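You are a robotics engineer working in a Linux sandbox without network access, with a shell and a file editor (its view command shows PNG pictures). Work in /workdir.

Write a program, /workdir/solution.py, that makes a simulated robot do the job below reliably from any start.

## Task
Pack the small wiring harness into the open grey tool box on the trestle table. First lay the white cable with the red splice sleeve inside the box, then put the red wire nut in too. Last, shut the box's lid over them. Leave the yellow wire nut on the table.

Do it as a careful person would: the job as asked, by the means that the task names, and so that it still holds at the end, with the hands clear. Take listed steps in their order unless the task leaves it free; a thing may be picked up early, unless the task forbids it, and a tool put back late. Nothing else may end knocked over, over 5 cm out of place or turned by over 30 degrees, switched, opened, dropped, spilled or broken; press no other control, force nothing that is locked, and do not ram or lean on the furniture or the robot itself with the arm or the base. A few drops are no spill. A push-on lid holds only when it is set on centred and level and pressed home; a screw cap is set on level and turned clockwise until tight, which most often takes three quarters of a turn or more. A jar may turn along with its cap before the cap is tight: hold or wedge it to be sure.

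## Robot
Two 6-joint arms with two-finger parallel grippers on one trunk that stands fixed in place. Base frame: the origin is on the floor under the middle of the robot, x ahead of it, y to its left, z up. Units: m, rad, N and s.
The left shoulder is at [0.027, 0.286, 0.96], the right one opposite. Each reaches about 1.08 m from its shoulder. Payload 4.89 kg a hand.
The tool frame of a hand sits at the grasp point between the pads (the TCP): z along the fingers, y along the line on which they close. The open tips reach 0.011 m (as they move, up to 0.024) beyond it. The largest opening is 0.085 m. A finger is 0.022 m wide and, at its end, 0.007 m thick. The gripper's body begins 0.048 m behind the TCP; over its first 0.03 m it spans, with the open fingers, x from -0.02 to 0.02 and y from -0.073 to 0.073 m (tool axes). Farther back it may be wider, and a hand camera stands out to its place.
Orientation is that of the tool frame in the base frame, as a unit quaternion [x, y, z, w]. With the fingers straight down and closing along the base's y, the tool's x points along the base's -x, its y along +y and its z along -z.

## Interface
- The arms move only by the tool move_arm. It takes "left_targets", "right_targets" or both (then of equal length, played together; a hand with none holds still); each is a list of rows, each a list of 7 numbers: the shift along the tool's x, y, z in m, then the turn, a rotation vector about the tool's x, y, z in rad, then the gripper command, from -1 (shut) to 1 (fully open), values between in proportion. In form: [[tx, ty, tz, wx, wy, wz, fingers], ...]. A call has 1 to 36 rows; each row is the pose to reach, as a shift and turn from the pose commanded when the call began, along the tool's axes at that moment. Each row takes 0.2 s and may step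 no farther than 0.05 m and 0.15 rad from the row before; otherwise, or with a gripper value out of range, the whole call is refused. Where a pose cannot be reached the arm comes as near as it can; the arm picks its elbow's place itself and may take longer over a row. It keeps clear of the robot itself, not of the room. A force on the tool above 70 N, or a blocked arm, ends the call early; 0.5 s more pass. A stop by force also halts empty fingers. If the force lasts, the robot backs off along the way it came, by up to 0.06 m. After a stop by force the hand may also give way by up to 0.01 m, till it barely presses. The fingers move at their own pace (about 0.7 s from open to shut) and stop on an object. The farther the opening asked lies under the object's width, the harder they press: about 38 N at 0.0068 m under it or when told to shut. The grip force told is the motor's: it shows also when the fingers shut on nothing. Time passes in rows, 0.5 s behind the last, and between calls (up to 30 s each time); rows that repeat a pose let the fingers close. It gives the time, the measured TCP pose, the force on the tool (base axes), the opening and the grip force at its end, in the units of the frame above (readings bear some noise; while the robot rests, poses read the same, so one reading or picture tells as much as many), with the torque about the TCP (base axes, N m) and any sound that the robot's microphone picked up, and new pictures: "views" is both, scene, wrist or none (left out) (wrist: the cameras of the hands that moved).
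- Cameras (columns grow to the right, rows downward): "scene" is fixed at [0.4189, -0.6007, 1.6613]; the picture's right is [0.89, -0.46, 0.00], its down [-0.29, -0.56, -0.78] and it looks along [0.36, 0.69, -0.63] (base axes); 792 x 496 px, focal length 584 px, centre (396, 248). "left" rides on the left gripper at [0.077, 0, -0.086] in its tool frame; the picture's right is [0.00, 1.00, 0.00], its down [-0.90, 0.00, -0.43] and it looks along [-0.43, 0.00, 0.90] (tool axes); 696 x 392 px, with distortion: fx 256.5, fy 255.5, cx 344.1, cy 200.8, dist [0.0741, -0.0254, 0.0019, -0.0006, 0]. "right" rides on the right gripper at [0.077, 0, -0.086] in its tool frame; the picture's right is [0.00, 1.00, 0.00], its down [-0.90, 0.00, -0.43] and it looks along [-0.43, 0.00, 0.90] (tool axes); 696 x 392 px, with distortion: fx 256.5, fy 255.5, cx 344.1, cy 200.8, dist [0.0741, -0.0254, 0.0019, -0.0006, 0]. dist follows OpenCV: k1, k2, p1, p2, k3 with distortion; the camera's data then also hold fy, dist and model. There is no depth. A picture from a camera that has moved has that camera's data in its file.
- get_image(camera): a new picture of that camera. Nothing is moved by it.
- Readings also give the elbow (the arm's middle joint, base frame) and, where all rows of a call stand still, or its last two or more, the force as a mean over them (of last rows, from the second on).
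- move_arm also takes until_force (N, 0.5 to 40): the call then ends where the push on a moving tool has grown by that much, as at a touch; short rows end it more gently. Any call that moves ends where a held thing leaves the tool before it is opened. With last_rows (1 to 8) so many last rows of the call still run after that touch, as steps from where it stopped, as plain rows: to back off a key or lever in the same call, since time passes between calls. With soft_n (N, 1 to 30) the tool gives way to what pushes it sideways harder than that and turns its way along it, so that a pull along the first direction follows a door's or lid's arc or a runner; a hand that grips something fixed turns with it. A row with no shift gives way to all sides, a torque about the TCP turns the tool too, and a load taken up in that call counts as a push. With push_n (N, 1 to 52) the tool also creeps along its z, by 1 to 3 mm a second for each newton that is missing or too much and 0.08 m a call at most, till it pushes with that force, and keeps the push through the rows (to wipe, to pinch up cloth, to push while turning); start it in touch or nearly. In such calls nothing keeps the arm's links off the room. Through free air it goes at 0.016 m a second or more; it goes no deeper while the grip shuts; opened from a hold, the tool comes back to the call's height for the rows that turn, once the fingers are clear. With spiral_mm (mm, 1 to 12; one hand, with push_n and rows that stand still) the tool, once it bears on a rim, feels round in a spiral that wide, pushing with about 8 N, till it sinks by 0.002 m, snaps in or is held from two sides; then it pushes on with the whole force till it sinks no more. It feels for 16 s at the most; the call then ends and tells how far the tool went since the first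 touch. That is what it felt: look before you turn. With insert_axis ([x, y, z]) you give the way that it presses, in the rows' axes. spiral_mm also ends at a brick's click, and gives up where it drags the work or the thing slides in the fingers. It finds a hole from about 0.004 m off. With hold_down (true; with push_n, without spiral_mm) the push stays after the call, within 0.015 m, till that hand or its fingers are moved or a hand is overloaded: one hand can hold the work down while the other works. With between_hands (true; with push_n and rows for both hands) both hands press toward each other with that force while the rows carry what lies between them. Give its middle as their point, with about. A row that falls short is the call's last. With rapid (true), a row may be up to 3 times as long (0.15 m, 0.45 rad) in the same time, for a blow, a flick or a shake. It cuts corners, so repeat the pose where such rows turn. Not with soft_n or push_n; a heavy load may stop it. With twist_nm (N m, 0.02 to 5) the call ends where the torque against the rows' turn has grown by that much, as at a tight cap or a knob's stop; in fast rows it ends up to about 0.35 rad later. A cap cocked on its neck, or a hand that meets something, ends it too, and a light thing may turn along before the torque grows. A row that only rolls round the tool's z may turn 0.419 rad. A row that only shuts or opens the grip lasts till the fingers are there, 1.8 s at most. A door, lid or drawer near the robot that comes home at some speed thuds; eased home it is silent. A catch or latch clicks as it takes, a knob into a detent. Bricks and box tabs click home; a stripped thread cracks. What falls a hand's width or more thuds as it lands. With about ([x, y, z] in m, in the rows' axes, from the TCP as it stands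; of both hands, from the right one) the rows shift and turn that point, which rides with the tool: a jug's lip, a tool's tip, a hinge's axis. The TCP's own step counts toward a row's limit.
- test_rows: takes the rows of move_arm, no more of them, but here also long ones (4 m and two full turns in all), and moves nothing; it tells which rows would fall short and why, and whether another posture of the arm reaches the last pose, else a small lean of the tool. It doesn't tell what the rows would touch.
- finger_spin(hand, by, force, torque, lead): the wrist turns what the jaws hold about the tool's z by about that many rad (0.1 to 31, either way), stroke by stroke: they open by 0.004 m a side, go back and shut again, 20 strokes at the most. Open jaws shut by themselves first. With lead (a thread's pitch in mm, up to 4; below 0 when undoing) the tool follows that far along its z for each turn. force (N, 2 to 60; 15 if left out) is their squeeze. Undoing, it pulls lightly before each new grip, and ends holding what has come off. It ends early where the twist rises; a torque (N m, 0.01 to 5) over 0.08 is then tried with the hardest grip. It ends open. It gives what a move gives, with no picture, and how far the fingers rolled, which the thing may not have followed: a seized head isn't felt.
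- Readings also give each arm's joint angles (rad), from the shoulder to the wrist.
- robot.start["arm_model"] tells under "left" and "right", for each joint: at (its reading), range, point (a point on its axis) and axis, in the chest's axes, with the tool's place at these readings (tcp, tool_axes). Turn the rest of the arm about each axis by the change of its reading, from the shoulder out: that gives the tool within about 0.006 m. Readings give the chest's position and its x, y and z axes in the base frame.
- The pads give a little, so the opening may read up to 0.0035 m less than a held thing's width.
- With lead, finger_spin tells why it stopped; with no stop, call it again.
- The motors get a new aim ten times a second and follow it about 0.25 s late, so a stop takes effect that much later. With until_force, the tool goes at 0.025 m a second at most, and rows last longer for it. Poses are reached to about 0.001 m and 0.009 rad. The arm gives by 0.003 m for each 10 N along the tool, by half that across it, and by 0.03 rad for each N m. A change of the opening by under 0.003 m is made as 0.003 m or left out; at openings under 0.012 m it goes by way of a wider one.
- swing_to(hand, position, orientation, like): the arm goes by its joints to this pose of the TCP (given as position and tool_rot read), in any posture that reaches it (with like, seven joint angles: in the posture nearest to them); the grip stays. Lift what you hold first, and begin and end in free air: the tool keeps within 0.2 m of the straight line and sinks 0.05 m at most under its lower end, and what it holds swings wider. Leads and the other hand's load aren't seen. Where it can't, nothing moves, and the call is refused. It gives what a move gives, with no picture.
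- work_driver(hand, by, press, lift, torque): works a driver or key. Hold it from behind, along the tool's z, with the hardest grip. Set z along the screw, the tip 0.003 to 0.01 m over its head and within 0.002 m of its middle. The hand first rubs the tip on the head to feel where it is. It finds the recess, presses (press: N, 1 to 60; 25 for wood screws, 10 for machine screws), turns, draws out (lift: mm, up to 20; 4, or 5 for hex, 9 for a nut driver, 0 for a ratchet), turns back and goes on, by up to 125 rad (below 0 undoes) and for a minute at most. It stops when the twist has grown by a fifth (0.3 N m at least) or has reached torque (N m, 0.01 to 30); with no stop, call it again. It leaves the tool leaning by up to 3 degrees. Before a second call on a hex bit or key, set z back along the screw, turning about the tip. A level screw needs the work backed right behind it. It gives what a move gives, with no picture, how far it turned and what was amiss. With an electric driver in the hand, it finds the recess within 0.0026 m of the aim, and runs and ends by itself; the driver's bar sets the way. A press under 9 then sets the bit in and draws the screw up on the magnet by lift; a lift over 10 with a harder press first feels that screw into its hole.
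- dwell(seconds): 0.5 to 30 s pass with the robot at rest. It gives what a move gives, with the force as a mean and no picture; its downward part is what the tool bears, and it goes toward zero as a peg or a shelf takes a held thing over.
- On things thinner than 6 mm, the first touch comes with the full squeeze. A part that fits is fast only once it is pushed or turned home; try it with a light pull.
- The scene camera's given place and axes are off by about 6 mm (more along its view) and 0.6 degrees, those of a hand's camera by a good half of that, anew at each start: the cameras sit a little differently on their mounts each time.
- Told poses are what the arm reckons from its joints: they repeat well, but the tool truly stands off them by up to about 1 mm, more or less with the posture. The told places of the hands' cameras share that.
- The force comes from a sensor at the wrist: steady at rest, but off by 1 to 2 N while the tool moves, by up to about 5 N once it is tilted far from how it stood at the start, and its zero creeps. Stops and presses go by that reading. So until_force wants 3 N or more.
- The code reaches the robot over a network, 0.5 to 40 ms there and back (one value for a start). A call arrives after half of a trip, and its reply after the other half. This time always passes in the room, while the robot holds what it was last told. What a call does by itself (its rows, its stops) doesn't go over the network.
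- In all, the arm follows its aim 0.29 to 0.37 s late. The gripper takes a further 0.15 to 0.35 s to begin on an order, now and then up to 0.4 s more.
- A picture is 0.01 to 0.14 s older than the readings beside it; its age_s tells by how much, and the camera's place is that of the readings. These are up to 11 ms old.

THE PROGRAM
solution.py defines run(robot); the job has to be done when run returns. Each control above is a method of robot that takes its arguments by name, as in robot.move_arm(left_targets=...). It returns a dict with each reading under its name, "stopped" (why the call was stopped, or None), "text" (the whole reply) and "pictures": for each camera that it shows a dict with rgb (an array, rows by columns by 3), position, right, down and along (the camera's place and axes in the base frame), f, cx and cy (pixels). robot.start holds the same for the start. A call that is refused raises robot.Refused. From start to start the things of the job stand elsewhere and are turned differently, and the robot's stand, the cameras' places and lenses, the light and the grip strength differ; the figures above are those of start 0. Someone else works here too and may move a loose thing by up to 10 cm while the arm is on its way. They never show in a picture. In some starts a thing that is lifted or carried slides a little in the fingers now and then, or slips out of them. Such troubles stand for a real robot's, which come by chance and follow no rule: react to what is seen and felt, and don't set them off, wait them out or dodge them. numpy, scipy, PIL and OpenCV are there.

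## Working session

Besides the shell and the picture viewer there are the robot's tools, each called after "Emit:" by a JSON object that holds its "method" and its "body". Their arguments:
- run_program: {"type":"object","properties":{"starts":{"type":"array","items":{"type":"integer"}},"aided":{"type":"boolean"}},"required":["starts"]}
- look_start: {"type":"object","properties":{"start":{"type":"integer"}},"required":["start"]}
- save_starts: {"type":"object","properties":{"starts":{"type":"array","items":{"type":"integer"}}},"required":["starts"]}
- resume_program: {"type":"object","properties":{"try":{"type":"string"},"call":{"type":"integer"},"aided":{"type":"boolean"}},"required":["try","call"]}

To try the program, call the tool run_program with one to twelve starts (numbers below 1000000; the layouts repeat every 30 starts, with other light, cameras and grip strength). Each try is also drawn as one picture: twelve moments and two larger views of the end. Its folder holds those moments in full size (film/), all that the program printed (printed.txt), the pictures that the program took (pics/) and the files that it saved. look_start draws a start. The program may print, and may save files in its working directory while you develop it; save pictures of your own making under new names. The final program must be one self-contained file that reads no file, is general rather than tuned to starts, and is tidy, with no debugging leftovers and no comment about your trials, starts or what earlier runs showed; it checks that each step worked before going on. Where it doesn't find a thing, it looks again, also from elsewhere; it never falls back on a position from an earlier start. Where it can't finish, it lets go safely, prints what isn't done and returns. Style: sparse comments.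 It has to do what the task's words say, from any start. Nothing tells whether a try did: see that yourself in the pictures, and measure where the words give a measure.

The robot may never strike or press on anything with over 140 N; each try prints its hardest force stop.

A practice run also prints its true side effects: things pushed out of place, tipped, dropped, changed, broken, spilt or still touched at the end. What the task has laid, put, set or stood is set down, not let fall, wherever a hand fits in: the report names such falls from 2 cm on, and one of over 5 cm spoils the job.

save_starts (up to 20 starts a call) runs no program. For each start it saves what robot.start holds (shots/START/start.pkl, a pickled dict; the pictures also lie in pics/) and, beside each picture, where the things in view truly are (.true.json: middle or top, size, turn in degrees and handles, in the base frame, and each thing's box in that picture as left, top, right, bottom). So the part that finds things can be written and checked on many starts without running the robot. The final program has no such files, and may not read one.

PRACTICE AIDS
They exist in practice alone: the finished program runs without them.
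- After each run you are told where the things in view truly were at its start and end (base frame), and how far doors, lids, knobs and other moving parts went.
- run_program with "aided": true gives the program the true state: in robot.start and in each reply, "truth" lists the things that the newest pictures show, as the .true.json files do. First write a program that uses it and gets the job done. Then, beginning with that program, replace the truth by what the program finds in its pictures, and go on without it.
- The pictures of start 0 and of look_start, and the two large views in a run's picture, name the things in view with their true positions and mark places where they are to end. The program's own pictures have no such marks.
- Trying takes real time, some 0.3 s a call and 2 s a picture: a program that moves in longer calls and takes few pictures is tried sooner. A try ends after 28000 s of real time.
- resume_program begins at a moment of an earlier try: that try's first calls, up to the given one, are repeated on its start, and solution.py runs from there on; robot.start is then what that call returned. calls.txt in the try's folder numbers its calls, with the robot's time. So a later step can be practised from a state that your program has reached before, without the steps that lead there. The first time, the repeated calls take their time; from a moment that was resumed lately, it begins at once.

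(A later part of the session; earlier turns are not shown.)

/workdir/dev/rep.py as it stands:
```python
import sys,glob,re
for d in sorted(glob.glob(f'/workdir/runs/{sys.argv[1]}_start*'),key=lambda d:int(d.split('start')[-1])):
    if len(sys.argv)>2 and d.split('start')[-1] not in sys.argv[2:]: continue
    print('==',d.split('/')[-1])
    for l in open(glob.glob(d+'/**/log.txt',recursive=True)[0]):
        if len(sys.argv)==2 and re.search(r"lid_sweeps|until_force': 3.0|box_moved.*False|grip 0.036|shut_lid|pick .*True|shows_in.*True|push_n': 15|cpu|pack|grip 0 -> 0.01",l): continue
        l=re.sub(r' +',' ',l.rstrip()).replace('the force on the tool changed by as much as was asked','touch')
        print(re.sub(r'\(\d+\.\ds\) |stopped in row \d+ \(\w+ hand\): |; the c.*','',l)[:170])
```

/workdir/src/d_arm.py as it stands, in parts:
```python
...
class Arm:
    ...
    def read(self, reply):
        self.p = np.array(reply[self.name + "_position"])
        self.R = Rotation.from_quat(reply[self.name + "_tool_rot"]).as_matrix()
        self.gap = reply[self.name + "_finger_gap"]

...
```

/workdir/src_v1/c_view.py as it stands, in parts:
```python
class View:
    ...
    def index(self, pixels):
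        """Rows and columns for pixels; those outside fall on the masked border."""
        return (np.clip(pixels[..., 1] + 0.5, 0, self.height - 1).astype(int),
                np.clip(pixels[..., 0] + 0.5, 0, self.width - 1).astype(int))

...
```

```bash
cd /workdir && cat > dev/brief.py <<'E'
import sys,glob,re
for run in sys.argv[1:]:
  for d in sorted(glob.glob(f'/workdir/runs/{run}_start*'),key=lambda d:int(d.split('start')[-1])):
    out=[]; looks=0
    for l in open(glob.glob(d+'/**/log.txt',recursive=True)[0]):
        l=re.sub(r' +',' ',l.rstrip()); t=l[1:l.index(']')].strip().split('.')[0]; nums=lambda s:np_(s)
        m=re.search
        if 'find_box' in l: out.append('box'+(str([round(float(x)) for x in m(r'err \[(.*?)\]',l).group(1).split()]) if 'err' in l else ''))
        elif 'look_at' in l: out.append('L' if 'None' not in l else 'l')
        elif 'measure' in l: out.append('m-none' if 'none' in l else ('C' if 'cable' in l else 'N')+(m(r'ground (\S+)',l).group(1) if 'ground 0.775' not in l else ''))
        elif 'handling' in l: out.append(l.split(') ')[1][0]+('-' if 'none' in l else m(r'cost (\d+)',l).group(1)))
        elif 'left the tool' in l: out.append(f'SLIP@{t}z'+m(r'\] ?F',l).string.split('] F')[0].split()[-1][:4])
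        elif 'shows_in' in l and 'False' in l: out.append(f'GONE@{t}')
        elif 'thud' in l: out.append('thud')
        elif 'click' in l: out.append('click')
        elif 'heard' in l: out.append(l[l.index('heard'):])
        elif ' . ' in l and 'until_force' in l and "3.0" not in l.split('}')[0]:
            gap=float(m(r'gap (\S+)',l).group(1)); f=m(r"': (\d+)",l).group(1)
            if gap>0.03 or gap<0.002 or f!='4': out.append(f'TOUCH{f}@{t}')
        elif ' . ' in l and 'push_n' not in l and 'until_force' not in l: out.append('STOP '+l[-80:])
        elif 'push_n' in l and '15.0' not in l: out.append('press+')
        elif 'grip 0 ->' in l: out.append('g'+str(round(1000*float(m(r'-> (\S+)',l).group(1)))))
        elif 'set_down' in l: out.append('set' if 'True' in l else 'NOSET')
        elif 'box_moved' in l and 'True' in l: out.append('BOXMOVED')
        elif 'go FAILED' in l: out.append('nogo')
        elif ' pack ' in l: out.append('|')
        elif 'shut_lid' in l: out.append('shut')
        elif 'HOOK' in l: out.append(l[l.index('HOOK'):])
    print(d.split('/')[-1],' '.join(out),open(d+'/printed.txt').read().strip()[:200] if glob.glob(d+'/printed.txt') else '')
E
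python3 dev/brief.py 013 014 015
```

```text
013_start124 box[3, 0] L C l1 g12 SLIP@74z0.98 thud nogo L C l1 g12 set | L N l5 g15 SLIP@177z0.88 L N l5 g16 set | click shut 
013_start125 box[-1, 0] L C l2 g12 SLIP@65z0.88 L C l2 g10 set | L N l8 g16 set | click shut 
013_start126 box[-1, 1] L C l2 TOUCH4@62 L L C l2 g12 set | L N l7 g16 set | click shut 
013_start128 box[-1, -4] L C l6 g12 set | L N l17 g16 set | click shut 
013_start129 box[-5, -1] L C l9 g12 set | L N l19 GONE@113 L L N l16 g15 set | click shut 
013_start130 box[1, -2] L C l3 g12 set | L N l2 g16 set | click shut 
014_start132 box[-3, 0] L C l2 g12 set | L N l11 GONE@123 L L N l10 g14 set | click shut 
014_start133 box[-1, -4] L C l15 g12 set | L N l26 r- g15 set | click shut 
014_start135 box[0, 2] L C l2 g12 set | L N l21 GONE@126 L N l29 r- GONE@168 L N l28 r- GONE@210 L N l29 r- g14 set | click shut 
014_start137 box[0, 0] L C l11 g12 SLIP@72z0.98 thud nogo L C l29 r- g11 SLIP@111z0.86 L C l26 r- g12 set | L N l28 r- g14 set | click shut 
014_start138 box[2, 0] L C l3 GONE@61 L L C l3 g12 set | L N l21 g12 set | click shut 
014_start139 box[-4, -4] L C l13 GONE@64 L L C l12 g12 set | L N l17 g15 set | click shut 
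015_start142 box[-1, 0] L C l2 g12 set | L N l12 g16 set | click shut 
015_start143 box[-4, 2] L C l2 GONE@60 L L C l2 g12 SLIP@102z0.97 thud nogo L L C l2 g12 BOXMOVED set | L N l15 g14 set | click shut 
015_start145 box[1, -3] L C l13 g12 set | L N l23 g18 set | click shut 
015_start146 box[0, 1] L C l2 g12 set | L N l36 r- g16 set | click shut 
015_start148 box[2, 2] L C l10 g12 set | L N l25 r- g16 set | click shut 
015_start149 box[0, 1] L C l2 g12 set | L N l12 g15 set | click shut 
```

```bash
cd /workdir && python3 dev/rep.py 014 135 | grep -v "lid_\|shut" | sed -n 12,40p; python3 dev/rep.py 015 143 | grep -i "box"; python3 dev/rep.py 015 146 | sed -n 12,24p;  python3 dev/rep.py 014 138 | grep -A8 "red wire nut \["|head -12; ls runs/014_start135/pics | grep png | tr '\n' ' '
```

```text
[ 89.5] set_down True local [-0.075 -0. 0.03 ] z [ 0. 0. -1.] y [-0.87 0.5 0. ] cost 1.8
[ 89.5] pack the cable [-0.0702 0.0028 0.026 ]
[ 94.8] look_at [1.0184 0.1137 0.782 ] left 428
[ 111.0] measure the red wire nut [1.0089 0.1267 0.7827] r 1.00 yaw 153 ground 0.775 miss 0.7 pts 6222 ERR [ 0.9 -0.3 -5.3]
[ 111.0] handling left [1.0034 0.1317 0.8033] z [ 0.25 -0.23 -0.94] y [0.67 0.74 0. ] cost 21.2
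[ 122.0] shows_in True
[ 126.7] shows_in False
[ 130.0] pick False left gap 0.0356
[ 136.2] look_at [1.0089 0.1267 0.7827] left 454
[ 151.9] measure the red wire nut [1.0075 0.127 0.7827] r 1.00 yaw 159 ground 0.775 miss 0.5 pts 6795 ERR [-0.5 -0. -5.3]
[ 151.9] handling left [1.0048 0.1327 0.8071] z [ 0.25 -0.28 -0.93] y [ 0.41 0.9 -0.16] cost 29.9
[ 151.9] handling right none
[ 163.9] shows_in True
[ 168.8] shows_in False
[ 172.1] pick False left gap 0.0363
[ 177.7] look_at [1.0075 0.127 0.7827] left 457
[ 193.4] measure the red wire nut [1.0077 0.1269 0.7827] r 1.00 yaw 160 ground 0.775 miss 0.8 pts 6612 ERR [-0.3 -0.1 -5.3]
[ 193.4] handling left [1.0047 0.128 0.8033] z [ 0.32 -0.12 -0.94] y [0.34 0.94 0. ] cost 28.9
[ 193.4] handling right none
[ 205.6] shows_in True
[ 210.4] shows_in False
[ 213.7] pick False left gap 0.0367
[ 219.3] look_at [1.0077 0.1269 0.7827] left 457
[ 235.0] measure the red wire nut [1.0076 0.1269 0.7829] r 1.00 yaw 158 ground 0.775 miss 0.7 pts 6420 ERR [-0.4 -0.1 -5.1]
[ 235.0] handling left [1.0014 0.1278 0.8071] z [ 0.35 -0.16 -0.93] y [0.74 0.66 0.16] cost 29.9
[ 235.0] handling right none
[ 246.4] shows_in True
[ 251.1] shows_in True
[ 253.1] grip 0 -> 0.0143 [1.0004 0.125 0.808 ]
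[ 19.4] find_box [ 0.736 -0.1482] 270.5 err [-3.9676 1.8055] 0.5
[ 143.4] box_moved True [ 0.728 -0.1875] 269.4 err [-11.9676 -37.4945] -0.6
[ 146.4] box_moved False [ 0.728 -0.1875] 269.4 err [-11.9676 -37.4945] -0.6
[ 217.1] box_moved False [ 0.728 -0.1875] 269.4 err [-11.9676 -37.4945] -0.6
[ 246.8] box_moved False [ 0.728 -0.1875] 269.4 err [-11.9676 -37.4945] -0.6
[ 83.0] grip 0.036 -> 0.036 [ 0.7088 -0.1648 0.8055]
[ 86.0] set_down True local [-0.075 0. 0.03 ] z [ 0. 0. -1.] y [-0.92 0.39 0. ] cost 2.0
[ 86.0] pack the cable [-0.0685 -0.0013 0.026 ]
[ 91.1] look_at [1.0033 0.0783 0.782 ] left 409
[ 106.6] measure the red wire nut [1.001 0.0919 0.7839] r 1.00 yaw 178 ground 0.775 miss 0.5 pts 5835 ERR [ 0. -0.1 -4.1]
[ 106.6] handling left [0.9986 0.0934 0.8033] z [ 0.29 -0.18 -0.94] y [0.53 0.85 0. ] cost 36.3
[ 106.6] handling right none
[ 117.7] shows_in True
[ 122.2] shows_in True
[ 124.5] grip 0 -> 0.016 [0.9987 0.0936 0.8032]
[ 127.7] pick True left gap 0.016
[ 132.6] box_moved False [ 0.7179 -0.2392] 277.2 err [-0.0513 0.7652] 0.2
[ 143.7] . left {'until_force': 4.0} [ 0.7237 -0.2857 0.8083] F [-0.8 -0.7 2.2] gap 0.0151 touch
[ 144.8] measure the red wire nut [0.8869 0.2091 0.7821] r 1.00 yaw 99 ground 0.775 miss 0.4 pts 3048 ERR [-1.1 -0.9 -5.9]
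[ 144.8] handling left [0.8674 0.2109 0.8067] z [ 0.52 -0.02 -0.85] y [0.28 0.95 0.15] cost 21.2
[ 157.8] shows_in True
[ 162.4] shows_in True
[ 164.7] grip 0 -> 0.012 [0.8671 0.2101 0.8074]
[ 167.9] pick True left gap 0.012
[ 172.9] box_moved False [ 0.7419 -0.2001] 270.1 err [ 1.8548 -0.0875] 0.1
[ 184.2] . left {'until_force': 4.0} [ 0.7401 -0.3061 0.8123] F [ 0. -1. 1.6] gap 0.012 touch
[ 186.4] grip 0.036 -> 0.0356 [ 0.7401 -0.3061 0.8123]
--
[ 189.7] pack the red wire nut [ 0.1311 -0. 0.026 ]
[ 189.7] lid_sweeps left 0
000_left.png 000_right.png 000_scene.png 002_left.png 004_right.png 007_left.png 010_right.png 011_scene.png 015_left.png 017_left.png 020_left.png 022_left.png 024_left.png 027_left.png 032_left.png 035_left.png 041_left.png 042_scene.png 049_left.png 052_left.png 054_left.png 056_left.png 059_left.png 061_left.png 065_left.png 069_left.png 073_left.png 077_left.png 079_left.png 081_left.png 083_left.png 085_left.png 089_left.png 093_left.png 097_left.png 100_left.png 103_left.png 105_left.png 107_left.png 109_left.png 113_left.png 117_left.png 121_left.png 124_left.png 126_left.png 129_left.png 131_left.png 133_left.png 137_left.png 140_left.png 144_left.png 148_left.png 149_scene.png 155_left.png 159_right.png 160_scene.png 
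```

```bash
cd /workdir; ls; wc -l src/*; cat build.sh; cat src/a_head.py src/b_box.py src/c_view.py src/d_arm.py
```

```text
build.sh
dev
pics
runs
shots
solution.py
src
src_v1
start0
view
   55 src/a_head.py
   68 src/b_box.py
  121 src/c_view.py
  146 src/d_arm.py
  177 src/e_plan.py
  100 src/f_findbox.py
  185 src/g_findred.py
  292 src/h_job.py
 1144 total
#!/bin/sh
cd /workdir
if [ "$1" = final ]; then cat src/*.py > solution.py; else cat src/*.py dev/trace.py > solution.py; fi
python3 -c "import ast;ast.parse(open('solution.py').read())" && wc -l solution.py
"""Pack the sleeved cable and the red wire nut into the tool box, then shut its lid."""
import itertools
from collections import namedtuple

import cv2
import numpy as np
from scipy import ndimage, optimize, spatial
from scipy.spatial.transform import Rotation

UP = np.array([0.0, 0.0, 1.0])
TABLE = 0.775
CLUTTER = 0.15  # height allowed for things on the table that have not been measured
FULL_GAP = 0.085
CAMERA = np.array([0.077, 0.0, -0.086])
CAMERA_PITCH = np.arcsin(0.43)


class Failed(Exception):
    pass


def unit(v):
    v = np.asarray(v, float)
    return v / np.maximum(np.linalg.norm(v, axis=-1, keepdims=True), 1e-12)


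def dot(a, b):
    return (a * b).sum(-1)


def heading(angle):
    angle = np.asarray(angle, float)
    return np.stack([np.cos(angle), np.sin(angle), np.zeros_like(angle)], -1)


def frame(z, x):
    z, x = np.broadcast_arrays(unit(z), x)
    x = unit(x - z * dot(x, z)[..., None])
    return np.stack([x, np.cross(z, x), z], -1)


def turn(vector):
    return Rotation.from_rotvec(vector).as_matrix()


def grid(*axes):
    return [a.ravel() for a in np.meshgrid(*axes, indexing="ij")]


def slab(points, low, high):
    """Signed distance to an axis-aligned block."""
    d = np.maximum(np.asarray(low) - points, points - np.asarray(high))
    return np.linalg.norm(np.maximum(d, 0), axis=-1) + np.minimum(d.max(-1), 0)


class Box:
    """The tool box: x along its length, y toward the hinge, z up from the table."""

    LENGTH, WIDTH, HEIGHT, FLOOR = 0.2, 0.101, 0.123, 0.004
    HINGE = np.array([0.0, 0.106, 0.124])
    LID_REACH, LID_DEPTH, OPEN = 0.208, 0.0555, np.radians(105)

    def __init__(self, x, y, yaw):
        self.pose = np.array([x, y, yaw])
        self.origin = np.array([x, y, TABLE])
        self.axes = turn([0, 0, yaw])

    def world(self, points):
        return self.origin + np.asarray(points, float) @ self.axes.T

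    def local(self, points):
        return (np.asarray(points, float) - self.origin) @ self.axes

    @staticmethod
    def lid_axes(angle):
        """Columns: along the hinge, out from the hinge, out of the lid's top."""
        c, s = np.cos(angle), np.sin(angle)
        return np.array([[1, 0, 0], [0, -c, s], [0, s, c]])

    def on_lid(self, points, angle):
        return self.world(self.HINGE + np.asarray(points, float) @ self.lid_axes(angle).T)

    def floor(self):
        x, y = grid(np.arange(-0.15, 0.151, 0.025), np.arange(-0.045, 0.046, 0.015))
        return self.world(np.column_stack([x, y, np.full(len(x), self.FLOOR)]))

    def apart(self, other):
        """How far a corner lies from the same corner of another box, at the most."""
        corners = np.column_stack(grid([-self.LENGTH, self.LENGTH], [-self.WIDTH, self.WIDTH], [0]))
        return np.linalg.norm(self.world(corners) - other.world(corners), axis=1).max()

    def holds(self, point):
        x, y, z = self.local(point)
        return abs(x) < self.LENGTH and abs(y) < self.WIDTH and z < self.HEIGHT

    def body_distance(self, points):
        p = self.local(points)
        outer = slab(p, [-self.LENGTH, -self.WIDTH - 0.01, -1], [self.LENGTH, self.WIDTH + 0.006, self.HEIGHT])
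        inner = slab(p, [0.007 - self.LENGTH, 0.006 - self.WIDTH, -1], [self.LENGTH - 0.007, self.WIDTH - 0.006, 1])
        return np.maximum(outer, -inner)

    def lid_distance(self, points, angle):
        p = (self.local(points) - self.HINGE) @ self.lid_axes(angle)
        shell = slab(p, [-0.203, -0.003, -0.003], [0.203, self.LID_REACH + 0.003, self.LID_DEPTH])
        latches = slab(p, [-0.15, self.LID_REACH, -0.012], [0.15, self.LID_REACH + 0.012, 0.026])
        handle = slab(p, [-0.085, 0.09, 0], [0.085, 0.125, 0.088])
        return np.minimum(shell, np.minimum(latches, handle))

    def distance(self, points):
        return np.minimum(self.body_distance(points), self.lid_distance(points, self.OPEN))

    def hides(self, points, eye):
        """Whether the body or the lid, taken as solid, stands between the points and an eye."""
        def crossed(a, b, low, high):
            ends = (np.array([low, high])[:, None] - a) / np.where(np.abs(b - a) < 1e-9, 1e-9, b - a)
            return np.maximum(ends.min(0).max(-1), 0) < np.minimum(ends.max(0).min(-1), 1)

        a, b, axes = self.local(points), self.local(eye), self.lid_axes(self.OPEN)
        x, y = self.LENGTH - 0.005, self.WIDTH - 0.005
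        return crossed(a, b, [-x, -y, 0], [x, y, self.HEIGHT - 0.002]) | crossed(
            (a - self.HINGE) @ axes, (b - self.HINGE) @ axes, [-x, 0.004, 0.002], [x, self.LID_REACH - 0.005, self.LID_DEPTH - 0.005])


class View:
    """A picture without its lens distortion, with the hand that took it masked out."""

    def __init__(self, picture, arm=None):
        self.eye = np.array(picture["position"], float)
        self.axes = np.array([picture["right"], picture["down"], picture["along"]], float)
        self.K = np.array([[picture["f"], 0, picture["cx"]], [0, picture.get("fy", picture["f"]), picture["cy"]], [0, 0, 1]])
        self.rgb = np.asarray(picture["rgb"], np.float32)
        self.height, self.width = self.rgb.shape[:2]
        clear = np.ones((self.height, self.width), np.uint8)
        if "dist" in picture:
            maps = cv2.initUndistortRectifyMap(self.K, np.array(picture["dist"], float), None, self.K,
                                               (self.width, self.height), cv2.CV_32FC1)
            self.rgb = np.clip(cv2.remap(self.rgb, *maps, cv2.INTER_CUBIC, borderMode=cv2.BORDER_REPLICATE), 0, 255)
            clear = cv2.remap(clear, *maps, cv2.INTER_NEAREST)
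        if arm:
            self.hide_hand(clear, arm)
        self.clear = cv2.erode(clear, np.ones((7, 7), np.uint8), borderValue=0) > 0
        self.log = np.log(blur(self.rgb, 0.7) + 6)
        self.tensors = {}

    def hide_hand(self, clear, arm):
        tip, half = tip_reach(arm.gap), arm.gap / 2
        for s in (-1, 1):
            finger = ((-0.016, 0.016), (s * (half - 0.005), s * (half + 0.014)), (tip + 0.005, tip - 0.04))
            links = ((-0.022, 0.022), (s * max(0, half - 0.014), s * 0.078), (tip - 0.034, -0.07))
            for block in (finger, links, ((-0.025, 0.025), (0, s * 0.04), (-0.055, -0.07))):
                corners = arm.p + np.array(list(itertools.product(*block))) @ arm.R.T
                local = (corners - self.eye) @ self.axes.T
                local[:, 2] = np.maximum(local[:, 2], 0.004)
                pixels = (local / local[:, 2:]) @ self.K[:2].T
                cv2.fillConvexPoly(clear, cv2.convexHull(pixels.astype(np.int32)), 0)

    def project(self, points):
        local = (np.asarray(points) - self.eye) @ (self.K @ self.axes).T
        return np.where(local[..., 2:] > 0.02, local[..., :2] / np.maximum(local[..., 2:], 0.02), -1e4)

    def ray(self, pixels):
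        pixels = np.asarray(pixels, float)
        return unit(np.concatenate([pixels, np.ones_like(pixels[..., :1])], -1) @ np.linalg.inv(self.K @ self.axes).T)

    def at_height(self, pixels, z):
        ray = self.ray(pixels)
        return self.eye + ray * ((z - self.eye[2]) / np.minimum(ray[..., 2], -1e-3))[..., None]

    def scale(self, point):
        """Metres per pixel at a point."""
        return float((point - self.eye) @ self.axes[2]) / self.K[0, 0]

    def index(self, pixels):
        """Rows and columns for pixels; those outside fall on the masked border."""
        return (np.clip(pixels[..., 1] + 0.5, 0, self.height - 1).astype(int),
                np.clip(pixels[..., 0] + 0.5, 0, self.width - 1).astype(int))

    def sees(self, points):
        return self.clear[self.index(self.project(points))]

    def edges(self, sigma):
        """Products of the picture's relative gradients (xx, xy, yy) at a scale."""
        if sigma not in self.tensors:
            image = np.log(blur(self.rgb, sigma) + 15)
            dx, dy = (cv2.Sobel(image, cv2.CV_32F, *d, scale=sigma / 8) for d in ((1, 0), (0, 1)))
            self.tensors[sigma] = np.dstack([(dx * dx).mean(-1), (dx * dy).mean(-1), (dy * dy).mean(-1)])
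        return self.tensors[sigma]

    def colours(self, points):
        return self.log[self.index(self.project(points))]

    def plane(self, origin, right, down):
        """The homography from a grid in space to the picture."""
        return self.K @ self.axes @ np.stack([right, down, origin - self.eye], 1)


def warp(image, homography, size):
    return cv2.warpPerspective(image, homography, size, flags=cv2.INTER_LINEAR | cv2.WARP_INVERSE_MAP)


def blur(image, sigma):
    return cv2.GaussianBlur(image, (0, 0), sigma)


def relief(views, centre, radius=0.17, cell=0.0012):
    """Points on the edges of what stands around a place, by plane-sweep stereo."""
    count = int(2 * radius / cell)
    size, eye = (count, count), views[0].eye
    corner = np.array([centre[0] - radius, centre[1] - radius, TABLE])
    heights = np.arange(-0.012, CLUTTER + 0.012, 0.003)

    def sweep(view, image, height):
        share = 1 - height / (eye[2] - TABLE)
        return warp(image, view.plane(eye + (corner - eye) * share, [cell * share, 0, 0], [0, cell * share, 0]), size)

    details = []
    for view in views:
        level = np.median(sweep(view, view.rgb, 0)[sweep(view, view.clear.astype(np.float32), 0) > 0.99])
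        image = np.log(blur(view.rgb, 0.8) / level + 0.3)
        details.append(np.dstack([image - blur(image, 2.5), view.clear.astype(np.float32)]))
    first = sweep(views[0], details[0], 0)
    energy = blur((first[..., :3] ** 2).sum(-1), 2.0) + 1e-5
    some, every = [], []
    for height in heights:
        others = [sweep(view, detail, height) for view, detail in zip(views[1:], details[1:])]
        errors = np.array([np.where(other[..., 3] > 0.99, blur(((other - first)[..., :3] ** 2).sum(-1), 2.0) / energy, np.nan)
                           for other in others])
        some.append(np.nan_to_num(np.fmin(errors[:2], errors[2:]), nan=9).mean(0))
        every.append(np.nan_to_num(errors).max(0))
    some, every, level = np.array(some), np.array(every), heights < 0.007
    # A mark on the table matches in every view; a raised edge may be hidden from one of two opposite views.
    flat = every[level].min(0) < np.maximum(1.2 * every[~level].min(0), 0.2).clip(max=0.55)
    costs = (some + 0.05 * every)[~level]
    image = sweep(views[0], blur(views[0].rgb, 1.0), 0)
    slopes = [cv2.Sobel(image * 16, cv2.CV_32F, *d).astype(np.int16) for d in ((1, 0), (0, 1))]
    steepness = np.hypot(*np.float32(slopes)).max(-1)
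    edges = (cv2.Canny(*slopes, 40, 80, L2gradient=True) > 0) & (steepness > 0.4 * ndimage.maximum_filter(steepness, 11))
    raised = edges & (first[..., 3] > 0.99) & (costs.min(0) < 0.4) & ~flat
    rows, columns = np.nonzero(raised)
    share = 1 - heights[~level][costs.argmin(0)[raised]] / (eye[2] - TABLE)
    points = eye + (corner + cell * np.stack([columns, rows, 0 * rows], 1) - eye) * share[:, None]
    return points[spatial.cKDTree(points).query_ball_point(points, 0.01, return_length=True) >= 10]


def tip_reach(gap):
    """How far the finger tips stand beyond the TCP."""
    return 0.011 + 0.013 * np.sqrt(max(0.0, 1 - (gap / FULL_GAP) ** 2))


def lowest_tip(R, gap):
    """How far the lowest corner of the finger tips lies under the TCP."""
    return np.abs(R[..., 2, :]) @ [0.011, gap / 2 + 0.007, tip_reach(0)]


def finger_tips(p, R, gap):
    middle = p + tip_reach(gap) * R[..., 2]
    return np.stack([middle + s * gap / 2 * R[..., 1] for s in (-1, 1)], -2)


def hand_balls(gap):
    """Balls (x, y, z, radius) in the tool frame that cover the hand."""
    tip, half = tip_reach(gap), gap / 2
    balls = []
    for s in (-1, 1):
        for x in (-0.007, 0.007):
            balls += [(x, s * (half + 0.0035), tip - 0.0045, 0.0045), (x, s * (half + 0.0035), tip - 0.013, 0.0045),
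                      (x * 0.7, s * (half + 0.007), tip - 0.024, 0.007), (x * 0.7, s * (half + 0.008), tip - 0.036, 0.008)]
        balls += [(0, s * (half + 0.012), tip - 0.048, 0.015)]
    for s in (-1, 1):
        balls += [(0, s * (0.034 + 0.55 * half), tip - 0.066, 0.017), (0, s * (0.046 + 0.2 * half), -0.076, 0.021),
                  (0, s * (0.5 * half + 0.008), tip - 0.072, 0.021), (0, s * 0.034, -0.088, 0.022)]
    balls += [(0, 0, -0.1, 0.04), (0, 0, -0.125, 0.044), (-0.042, 0, -0.11, 0.031)]
    balls += [(0.083, 0, -0.097, 0.028), (0.055, 0, -0.12, 0.018)]
    balls += [(0, 0, z, 0.046) for z in (-0.16, -0.195, -0.23, -0.262)]
    return np.array(balls)


class Arm:
    """One arm: its kinematics, and its moves along paths of poses."""

    def __init__(self, robot, name):
        self.robot, self.name = robot, name
        model, chest = robot.start["arm_model"][name], np.array(robot.start["chest position"])
        points, axes = np.array(model["point"]) + chest, np.array(model["axis"])
        self.side = 1.0 if name == "left" else -1.0
        self.base = np.array([points[0, 0], points[0, 1], points[1, 2]])
        self.upper = np.linalg.norm(np.cross(points[3] - points[1], axes[1]))
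        self.fore = np.linalg.norm(np.cross(points[4] - points[3], axes[1]))
        self.offset = abs((points[5] - points[0]) @ axes[1])
        self.link = abs((points[6] - points[5]) @ axes[5])
        self.length = abs((model["tcp"] + chest - points[5]) @ axes[6])
        self.limits = np.delete(np.array(model["range"]), 2, 0)
        self.opening = FULL_GAP
        self.read(robot.start)

    def read(self, reply):
        self.p = np.array(reply[self.name + "_position"])
        self.R = Rotation.from_quat(reply[self.name + "_tool_rot"]).as_matrix()
        self.gap = reply[self.name + "_finger_gap"]

    def wrist(self, p, z):
        """The wrist's centre, the arm's bearing, the elbow's axis and the fifth joint's axis."""
        centre = p - self.length * z
        d = centre - self.base
        aside = np.arcsin(np.minimum(self.offset / np.hypot(d[..., 0], d[..., 1]), 1))
        bearing = np.arctan2(d[..., 1], d[..., 0]) + self.side * aside
        across = heading(bearing + np.pi / 2)
        return centre, bearing, across, unit(np.cross(z, across))

    def solve(self, p, R):
        """Joint angles for poses, and the places of the elbow, the forearm's end and the wrist."""
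        z, y = R[..., 2], R[..., 1]
        centre, bearing, across, fifth = self.wrist(p, z)
        ahead, knee = heading(bearing), centre - self.link * fifth
        r, h = dot(knee - self.base, ahead), knee[..., 2] - self.base[2]
        cosine = (r * r + h * h - self.upper ** 2 - self.fore ** 2) / (2 * self.upper * self.fore)
        bend = np.arccos(np.clip(cosine, -1, 1))
        lift = np.arctan2(r, h) - np.arctan2(self.fore * np.sin(bend), self.upper + self.fore * np.cos(bend))
        pitch = (np.arctan2(fifth[..., 2], dot(fifth, ahead)) + lift + bend + 1.4) % (2 * np.pi) - 1.4
        swing = np.arccos(np.clip(-self.side * dot(z, across), -1, 1))
        zero = np.cross(fifth, z)
        roll = self.side * np.arctan2(-dot(np.cross(zero, y), z), dot(zero, y))
        joints = np.stack([-self.side * bearing, lift, bend, pitch, swing, roll], -1)
        elbow = self.base + self.upper * (np.sin(lift)[..., None] * ahead + np.cos(lift)[..., None] * UP)
        return joints, (elbow, knee + self.side * self.offset * across, knee, centre)

    def reaches(self, p, R):
        joints = self.solve(p, R)[0]
        inside = (joints > self.limits[:, 0] + 0.06) & (joints < self.limits[:, 1] - 0.06)
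        return inside.all(-1) & (joints[..., 2] > 0.25) & (np.sin(joints[..., 4]) > 0.35)

    def balls(self, p, R, hand):
        """Centres and radii of balls that cover the hand, the wrist and the forearm."""
        elbow, end, knee, centre = self.solve(p, R)[1]
        links = [(elbow, end, np.linspace(0, 1, 10), 0.05), (end, knee, (-0.15, 0.3, 0.7, 1.15), 0.05),
                 (knee, centre, (-0.2, 0.5), 0.05)]
        centres = [a + t * (b - a) for a, b, shares, _ in links for t in shares]
        radii = [radius for _, _, shares, radius in links for _ in shares]
        held = p[..., None, :] + hand[:, :3] @ np.swapaxes(R, -1, -2)
        return np.concatenate([held, np.stack(centres, -2)], -2), np.r_[hand[:, 3], radii]

    def between(self, start, end, shares):
        """Poses on a straight line; the last joint turns evenly, so it never passes its stop."""
        (p0, R0), (p1, R1), t = start, end, np.asarray(shares)[:, None]
        p, z = p0 + t * (p1 - p0), unit(R0[:, 2] + t * (R1[:, 2] - R0[:, 2]))
        roll0, roll1 = self.solve(p0, R0)[0][5], self.solve(p1, R1)[0][5]
        roll = self.side * (roll0 + t * (roll1 - roll0))
        zero = np.cross(self.wrist(p, z)[3], z)
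        y = zero * np.cos(roll) - np.cross(z, zero) * np.sin(roll)
        return p, np.stack([np.cross(y, z), y, z], -1)

    def trace(self, poses, step, ease=False):
        """Poses along a path, at most `step` metres and three times as many radians apart."""
        places, turns = [], []
        for start, end in zip(poses, poses[1:]):
            R = self.between(start, end, np.linspace(0, 1, 9))[1]
            angle = 8 * Rotation.from_matrix(np.swapaxes(R[:-1], 1, 2) @ R[1:]).magnitude().max()
            count = int(max(np.linalg.norm(end[0] - start[0]), angle / 3) / step) + 1
            steps = np.r_[0.2, 0.6, np.ones(count - 1), 0.6, 0.2] if ease and count > 1 else np.ones(count)
            p, R = self.between(start, end, np.cumsum(steps) / steps.sum())
            places.append(p)
            turns.append(R)
        return np.concatenate(places), np.concatenate(turns)

    def send(self, rows, **options):
        fingers = 2 * self.opening / FULL_GAP - 1
        rows = [[*map(float, row), float(fingers)] for row in rows]
        reply = self.robot.move_arm(**{self.name + "_targets": rows}, views="none", **options)
        self.read(reply)
        return reply["stopped"]

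    def move(self, *poses, step=0.04, ease=True, **options):
        """Follow the poses from where the hand is; returns why it stopped short, if it did."""
        places, turns = self.trace([(self.p, self.R), *poses], step, ease)
        for part in np.array_split(np.arange(len(places)), (len(places) + 35) // 36):
            shifts = (places[part] - self.p) @ self.R
            rolls = Rotation.from_matrix(self.R.T @ turns[part]).as_rotvec()
            stopped = self.send(np.hstack([shifts, rolls]), **options)
            if stopped:
                return stopped
        return None

    def shift(self, vector, **options):
        return self.move((self.p + vector, self.R), **options)

    def grip(self, opening):
        self.opening = opening
        return self.send(np.zeros((5, 6)))
```

```bash
cd /workdir; cat src/e_plan.py src/f_findbox.py
```

```text
Seat = namedtuple("Seat", "cost p R centre axis")
Hold = namedtuple("Hold", "cost arm grasp hand")


def cramped(room, plenty):
    """The cost of having less than plenty of room."""
    return np.maximum(plenty - room, 0) ** 2 / plenty * 1.5


class Planner:
    """Knows what stands where, and finds poses and paths that keep clear of it."""

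    def __init__(self):
        self.box = None
        self.tried = []  # where the finger tips were at earlier grasps
        self.random = np.random.default_rng(0)

    def clearance(self, arm, p, R, hand, floor=CLUTTER):
        """Least distance from the arm to the box and to a level above the table; -1 out of reach."""
        centres, radii = arm.balls(p, R, hand)
        room = centres[..., 2] - TABLE - floor
        if self.box:
            over = (np.abs(self.box.local(centres)[..., :2]) < [Box.LENGTH, Box.WIDTH]).all(-1)
            room = np.minimum(np.where(over, 1, room), self.box.distance(centres))
        return np.where(arm.reaches(p, R), (room - radii).min(-1), -1)

    def route(self, arm, goal, hand, floor=CLUTTER, margin=0.02):
        """The shortest clear path to a pose that is found by way of up to two other poses."""
        start = (arm.p, arm.R)
        ends = [float(self.clearance(arm, *pose, hand, floor)) for pose in (start, goal)]

        def clear(poses):
            p, R = arm.trace(poses, 0.012)
            near = [room + 0.2 * np.linalg.norm(p - pose[0], axis=1) - 0.003 for room, pose in zip(ends, (start, goal))]
            return (self.clearance(arm, p, R, hand, floor) > np.clip(np.minimum(*near), -0.5, margin)).all()

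        def length(poses):
            places = np.array([pose[0] for pose in poses])
            return np.linalg.norm(np.diff(places, axis=0) * [1, 1, 2], axis=1).sum()

        if clear([start, goal]):
            return [goal]
        for count, spread in ((1, 0.08), (2, 0.1), (2, 0.2), (3, 0.25)):
            paths = []
            for _ in range(250):
                p, R = arm.between(start, goal, np.sort(np.clip(self.random.uniform(-0.3, 1.3, count), 0, 1)))
                offsets = self.random.normal(0, spread, (count, 3)) * [1, 1, 0.6]
                offsets[:, 2] = np.abs(offsets[:, 2])
                paths.append([start, *zip(p + offsets, R), goal])
            for path in sorted(paths, key=length):
                p, R = (np.array(part) for part in zip(*path[1:-1]))
                if (self.clearance(arm, p, R, hand, floor) > margin).all() and clear(path):
                    return path[1:]
        return None

    def viewpoints(self, arm, target, hand):
        """Poses from which the hand's camera looks down on a target, the best first."""
        height, slant, bearing, roll, raised = grid(
            (0.31, 0.35, 0.41), np.radians([0, 10, 20, 30, 42]), np.radians(np.arange(0, 360, 45)),
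            np.radians(np.arange(0, 360, 20)), np.radians([0, 12]))
        eye = np.array([target[0], target[1], TABLE]) + height[:, None] * (UP + np.tan(slant)[:, None] * heading(bearing))
        R = frame(target - eye, heading(roll)) @ turn(np.outer(CAMERA_PITCH - raised, [0, 1, 0]))
        p = eye - R @ CAMERA
        fit = np.abs(eye[:, 1]) < max(0.45, abs(target[1]) + 0.01)
        for shift in ([0.04, 0, 0], [-0.04, 0, 0], [0, 0.04, 0], [0, -0.04, 0]):
            keep = np.flatnonzero(fit)
            fit[keep] = self.clearance(arm, p[keep] + shift, R[keep], hand) > 0.02
        if self.box:
            sight = eye[:, None] + np.linspace(0, 0.9, 30)[:, None] * (target - eye)[:, None]
            fit &= self.box.distance(sight).min(1) > 0.004
        effort = np.abs(arm.solve(p, R)[0][:, 5] - arm.solve(arm.p, arm.R)[0][5])
        cost = 2 * slant + 4 * height + 0.06 * effort + 0.5 * np.arccos(-R[:, 2, 2])
        return [(p[i], R[i]) for i in np.argsort(cost) if fit[i]]

    @staticmethod
    def above(p, R):
        """Where the hand, drawn back along its fingers from a low pose, has cleared the clutter."""
        return p + R[..., 2] * ((TABLE + CLUTTER + 0.05 - p[..., 2]) / R[..., 2, 2])[..., None]

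    def room(self, arm, p, R, hand, tops=(), shares=(0, 0.03, 0.07, 0.14, 0.25, 0.45, 0.7, 1)):
        """Clearance on the way down to low poses: to the box, the table and columns under the points `tops`."""
        way = p + np.array(shares)[:, None, None] * (self.above(p, R) - p)
        centres, radii = arm.balls(way, np.broadcast_to(R, (len(way), *R.shape)), hand)
        large = radii > 0.0125
        room = np.minimum(self.box.distance(centres), np.where(large, centres[..., 2] - TABLE, 1)) - radii
        if len(tops):
            columns = np.concatenate([tops - drop * UP for drop in np.arange(0, CLUTTER, 0.004)])
            columns = np.unique(np.round(columns[columns[:, 2] > TABLE] / 0.0015), axis=0) * 0.0015
            near = spatial.cKDTree(columns).query(centres, distance_upper_bound=0.08)[0] - radii
            room = np.minimum(room, np.where(large & (near > 0), 0.6 * near, near))
        return room.min((0, 2))

    def grasps(self, arm, target):
        """Grasps that can be approached along the fingers: (cost, position, orientation), the best first."""
        item, long = target.item, target.item.half_length > 0
        bearing = np.arctan2(target.axis[1], target.axis[0])
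        yaw, pitch, tilt, aside = grid(
            bearing + np.radians(np.arange(0, 360, 180 if long else 15)), np.radians([0, -10, 10, -20, 20, -30, 30, -42, 42]),
            np.radians([0, -10, 10] if long else [0, -10, 10, -20, 20]), [0, -0.02, 0.02] if long else [0, -0.004, 0.004])
        R = frame(-UP, heading(yaw)) @ turn(np.outer(pitch, [0, 1, 0])) @ turn(np.outer(tilt, [1, 0, 0]))
        p = target.centre + aside[:, None] * R[..., 0]
        p = p + R[..., 2] * ((target.ground + 0.002 + lowest_tip(R, item.opening) - p[:, 2]) / R[:, 2, 2])[:, None]
        keep = np.flatnonzero(arm.reaches(p, R) & arm.reaches(self.above(p, R), R))
        room = np.full(len(p), -1.0)
        room[keep] = self.room(arm, p[keep], R[keep], hand_balls(item.opening), target.clutter)
        cost = (0.012 * np.abs(pitch) + (0.05 if long else 0.02) * np.abs(tilt) + 0.002 * (aside != 0) + cramped(room, 0.012)
                + 0.003 * np.sin(yaw - bearing) ** 2 + 0.0004 * np.abs(arm.solve(p, R)[0][:, 5]))
        for tip in self.tried:
            cost += 0.005 * np.exp(-((finger_tips(p, R, item.opening) - tip) ** 2).sum(-1) / 0.008 ** 2).sum(-1)
        return [(cost[i], p[i], R[i]) for i in np.argsort(cost) if room[i] > -0.004]

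    def seats(self, arm, target, grasp, hand, site):
        """Poses that set a held item down on one of a site's spots, the cheapest first."""
        item, (spots, tops) = target.item, site
        square = self.box.pose[2] - np.arctan2(target.axis[1], target.axis[0])
        swings = np.add.outer([0, 180], [0, -15, 15, -30, 30]).ravel() if item.half_length else np.arange(0, 360, 30)
        spot, swing, roll, pitch = grid(
            np.arange(len(spots)), square + np.radians(swings), np.radians([0, -9, 9, -18, 18]),
            np.radians([0] if item.half_length else [0, -12, 12, -24, 24]))
        centre = spots[spot] + item.mark * UP
        turns = turn(np.outer(swing, UP)) @ turn(np.outer(roll, target.axis) + np.outer(pitch, np.cross(UP, target.axis)))
        # The jaws square the item to themselves, so it is upright when they close along a level line.
        closing = grasp[1][:, 1]
        level = turn(np.cross(closing, unit(closing * [1, 1, 0])))
        p, R = centre + turns @ level @ (grasp[0] - target.centre), turns @ level @ grasp[1]
        p[:, 2] = np.maximum(p[:, 2], spots[spot, 2] + 0.002 + lowest_tip(R, item.opening))
        effort = np.abs(arm.solve(p, R)[0][:, 5] - arm.solve(*grasp)[0][5])
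        cost = 0.0006 * effort + 0.025 * np.hypot(roll, pitch) + 0.004 * np.linalg.norm(p - grasp[0], axis=1)
        keep = np.flatnonzero(arm.reaches(p, R) & arm.reaches(self.above(p, R), R) & (R[:, 2, 2] < -0.7))
        rough = self.room(arm, p[keep], R[keep], hand[hand[:, 3] > 0.011], tops, shares=[0])
        keep = keep[np.argsort(cost[keep] + cramped(rough, 0.025))[:400]]
        room = self.room(arm, p[keep], R[keep], hand, tops)
        cost[keep] += cramped(room, 0.025)
        return [Seat(cost[i], p[i], R[i], centre[i], turns[i] @ target.axis) for i in sorted(keep[room > 0.003], key=cost.item)]

    def handling(self, arm, target, site):
        """The grasp that is best together with its seat, or None."""
        item, best, leans = target.item, None, []
        line = item.line(target.centre, target.axis)
        for cost, p, R in self.grasps(arm, target):
            if len(leans) >= (9 if item.half_length else 4) or best and best.cost < cost + 0.003:
                break
            if all(np.linalg.norm(R[2] - lean) > 0.1 for lean in leans):
                leans.append(R[2])
                load = np.column_stack([(line - p) @ R, np.full(len(line), 0.012)])
                hand = np.vstack([hand_balls(item.opening), load])
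                seats = self.seats(arm, target, (p, R), hand, site)
                if seats and (not best or cost + seats[0].cost < best.cost):
                    best = Hold(cost + seats[0].cost, arm, (p, R), hand)
        return best

    def lid_sweeps(self, arm):
        """Paths on which the shut fingers tip the lid from behind and follow it down: (cost, poses), the best first."""
        box, hand = self.box, hand_balls(0)
        along, first, last, roll = grid(np.arange(-0.15, 0.151, 0.05), np.radians([0, 8, 16, 22, 28, 34, 40]), np.radians([0, 15]),
                                        np.radians(np.arange(0, 360, 15)))
        room, poses = np.ones(len(along)), []
        for angle, behind in [(Box.OPEN, 0.025)] + [(angle, 0) for angle in np.linspace(Box.OPEN, np.radians(10), 14)]:
            _, out, normal = (box.axes @ box.lid_axes(angle)).T
            corner = box.on_lid(np.outer(along, [1, 0, 0]) + [0, Box.LID_REACH, Box.LID_DEPTH + behind], angle)
            lean = last + (first - last) * np.clip((angle - 0.2) / 1.2, 0, 1)
            z = unit(np.tan(lean)[:, None] * unit((corner - arm.base) * [1, 1, 0]) - UP)
            inward = np.where((z @ normal > 0)[:, None], z, -out)
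            tip = corner + 0.027 * inward + 0.01 * unit(normal - (inward @ normal)[:, None] * inward)
            p, R = tip - tip_reach(0) * z, frame(z, heading(roll))
            centres, radii = arm.balls(p, R, hand)
            near = np.minimum(box.lid_distance(centres, angle), box.body_distance(centres)) - radii
            room = np.minimum(room, np.where(arm.reaches(p, R), near[:, radii > 0.016].min(1), -1))
            poses.append((p, R))
        entry = poses[0][0] - 0.08 * poses[0][1][..., 2], poses[0][1]
        seat = poses[-1][0] - 0.06 * UP, poses[-1][1]
        rolls = np.array([arm.solve(*pose)[0][:, 5] for pose in [entry] + poses])
        fit = (room > 0.004) & (self.clearance(arm, *entry, hand) > 0.008) & arm.reaches(*seat) & (np.abs(np.diff(rolls, axis=0)) < 1).all(0)
        cost = 0.1 * np.abs(along) + 0.01 * first + 0.04 * last + 0.001 * np.abs(rolls[0]) - np.minimum(room, 0.02)
        return [(cost[i], [(p[i], R[i]) for p, R in [entry] + poses]) for i in np.argsort(cost) if fit[i]]


def box_outline(spacing):
    """Points on the box's edges in its own frame, and the edges' directions there."""
    edges, on_lid = [], []
    for x, y, z in ((Box.LENGTH, Box.WIDTH, Box.HEIGHT), (Box.LENGTH - 0.003, Box.WIDTH - 0.003, 0.002)):
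        edges += [((0.015 - x, s * y, z), (x - 0.015, s * y, z)) for s in (-1, 1)]
        edges += [((s * x, 0.015 - y, z), (s * x, y - 0.015, z)) for s in (-1, 1)]
    for x, r, d in ((Box.LENGTH + 0.001, Box.LID_REACH, 0), (Box.LENGTH - 0.003, Box.LID_REACH - 0.003, Box.LID_DEPTH - 0.003)):
        on_lid += [((0.02 - x, r, d), (x - 0.02, r, d))]
        on_lid += [((s * x, 0.02, d), (s * x, r - 0.02, d)) for s in (-1, 1)]
    edges += list(Box.HINGE + np.array(on_lid) @ Box.lid_axes(Box.OPEN).T)
    points, directions = [], []
    for a, b in np.array(edges):
        count = int(np.linalg.norm(b - a) / spacing) + 1
        points.append(np.linspace(a, b, count))
        directions.append(np.tile(unit(b - a), (count, 1)))
    return np.concatenate(points), np.concatenate(directions)


def edge_support(view, points, directions, sigma):
    """From 0 to 1: how well the picture shows an edge along each direction at each point."""
    pixels = view.project(points)
    along = unit(view.project(points + 0.002 * directions) - pixels)
    maps = pixels.reshape(-1, pixels.shape[-2], 2).astype(np.float32)
    xx, xy, yy = np.moveaxis(cv2.remap(view.edges(sigma), maps, None, cv2.INTER_LINEAR).reshape(*pixels.shape[:-1], 3), -1, 0)
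    c, s = along[..., 0], along[..., 1]
    lengthwise = np.sqrt(np.maximum(c * c * xx + 2 * c * s * xy + s * s * yy, 0))
    strength = np.maximum(np.sqrt(np.maximum(xx + yy - lengthwise ** 2, 0)) - 2 * lengthwise, 0)
    return strength / (strength + 0.04)


def box_score(views, box, poses, sigma):
    """Support for the visible edges of both the body and the lid, at several poses near the box's own."""
    points, directions = box_outline(0.01)
    parts = np.column_stack([points[:, 2] <= Box.HEIGHT, points[:, 2] > Box.HEIGHT])
    turns = np.swapaxes(turn(np.outer(poses[:, 2], UP)), 1, 2)
    origins = np.column_stack([poses[:, :2], np.full(len(poses), TABLE)])[:, None]
    totals, counts = np.full((len(poses), 2), 1.0), 10.0
    for view in views:
        seen = view.sees(box.world(points)) & ~box.hides(box.world(points), view.eye)
        if seen.any():
            totals += edge_support(view, origins + points[seen] @ turns, directions[seen] @ turns, sigma) @ parts[seen]
            counts = counts + parts[seen].sum(0)
    return np.sqrt((totals / counts).prod(1))


def fit_box(views, box):
    """Move the box's outline onto the edges in the pictures; returns it with its score."""
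    steps = np.column_stack(grid(*[(0, -1, 1)] * 3)) * [1, 1, 5]
    for size, sigma in ((0.008, 3.0), (0.004, 2.0), (0.002, 1.0), (0.0007, 1.0)):
        for _ in range(6):
            poses = box.pose + size * steps
            scores = box_score(views, box, poses, sigma)
            box = Box(*poses[scores.argmax()])
            if scores.argmax() == 0:
                break
    return box, float(scores.max())


def mean_fit(views, box):
    """Average the fits to single pictures, so that the cameras' errors cancel."""
    box = fit_box(views, box)[0]
    points = box.world(box_outline(0.01)[0])
    poses, weights = [], []
    for view in views:
        own, score = fit_box([view], box)
        poses.append(own.pose if own.apart(box) < 0.025 else box.pose)
        weights.append(1 + (score * (view.sees(points) & ~box.hides(points, view.eye)).sum()) ** 2)
    return Box(*np.average(poses, 0, weights))


def search_box(views, middle=(0.8, 0), span=(0.48, 0.78), cell=0.01, pad=32):
    """Try the outline of the rim and the lid all over a region, then fit the best places."""
    xs, ys = (np.arange(m - s - pad * cell, m + s + pad * cell, cell) for m, s in zip(middle, span))
    points, directions = box_outline(0.02)
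    points, directions = points[points[:, 2] > 0.05], directions[points[:, 2] > 0.05]
    levels = np.round(points[:, 2] / 0.005).astype(int)
    level_edge = np.abs(directions[:, 2]) < 0.1
    fine = np.stack(np.meshgrid(*[np.arange(2 * len(a)) * cell / 2 + a[0] - cell / 4 for a in (xs, ys)], indexing="ij"), -1)
    maps = {}
    for level, bearing in itertools.product(set(levels[level_edge]), range(18)):
        places = np.dstack([fine, np.full(fine.shape[:2], TABLE + 0.005 * level)])
        support = 0
        for view in views:
            seen = edge_support(view, places, heading(np.radians(10 * bearing)), 2.0) * view.sees(places)
            support = support + seen.reshape(len(xs), 2, len(ys), 2).max((1, 3))
        maps[level, bearing] = support.astype(np.float32)
    yaws = np.radians(np.arange(0, 360, 3))
    scores = np.zeros((len(yaws), len(xs) - 2 * pad, len(ys) - 2 * pad), np.float32)
    for score, yaw in zip(scores, yaws):
        axes = turn([0, 0, yaw])
        for point, direction, level in zip(points[level_edge] @ axes.T, directions[level_edge] @ axes.T, levels[level_edge]):
            i, j = np.round(point[:2] / cell).astype(int) + pad
            bearing = round(np.degrees(np.arctan2(direction[1], direction[0])) / 10) % 18
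            score += maps[level, bearing][i:i + score.shape[0], j:j + score.shape[1]]
    peaks = np.argwhere(scores == ndimage.maximum_filter(scores, 5, mode=("wrap", "nearest", "nearest")))
    peaks = peaks[np.argsort(-scores[tuple(peaks.T)])[:15]]
    fits = [fit_box(views, Box(xs[i + pad], ys[j + pad], yaws[k])) for k, i, j in peaks]
    return sorted(fits, key=lambda fit: -fit[1])
```

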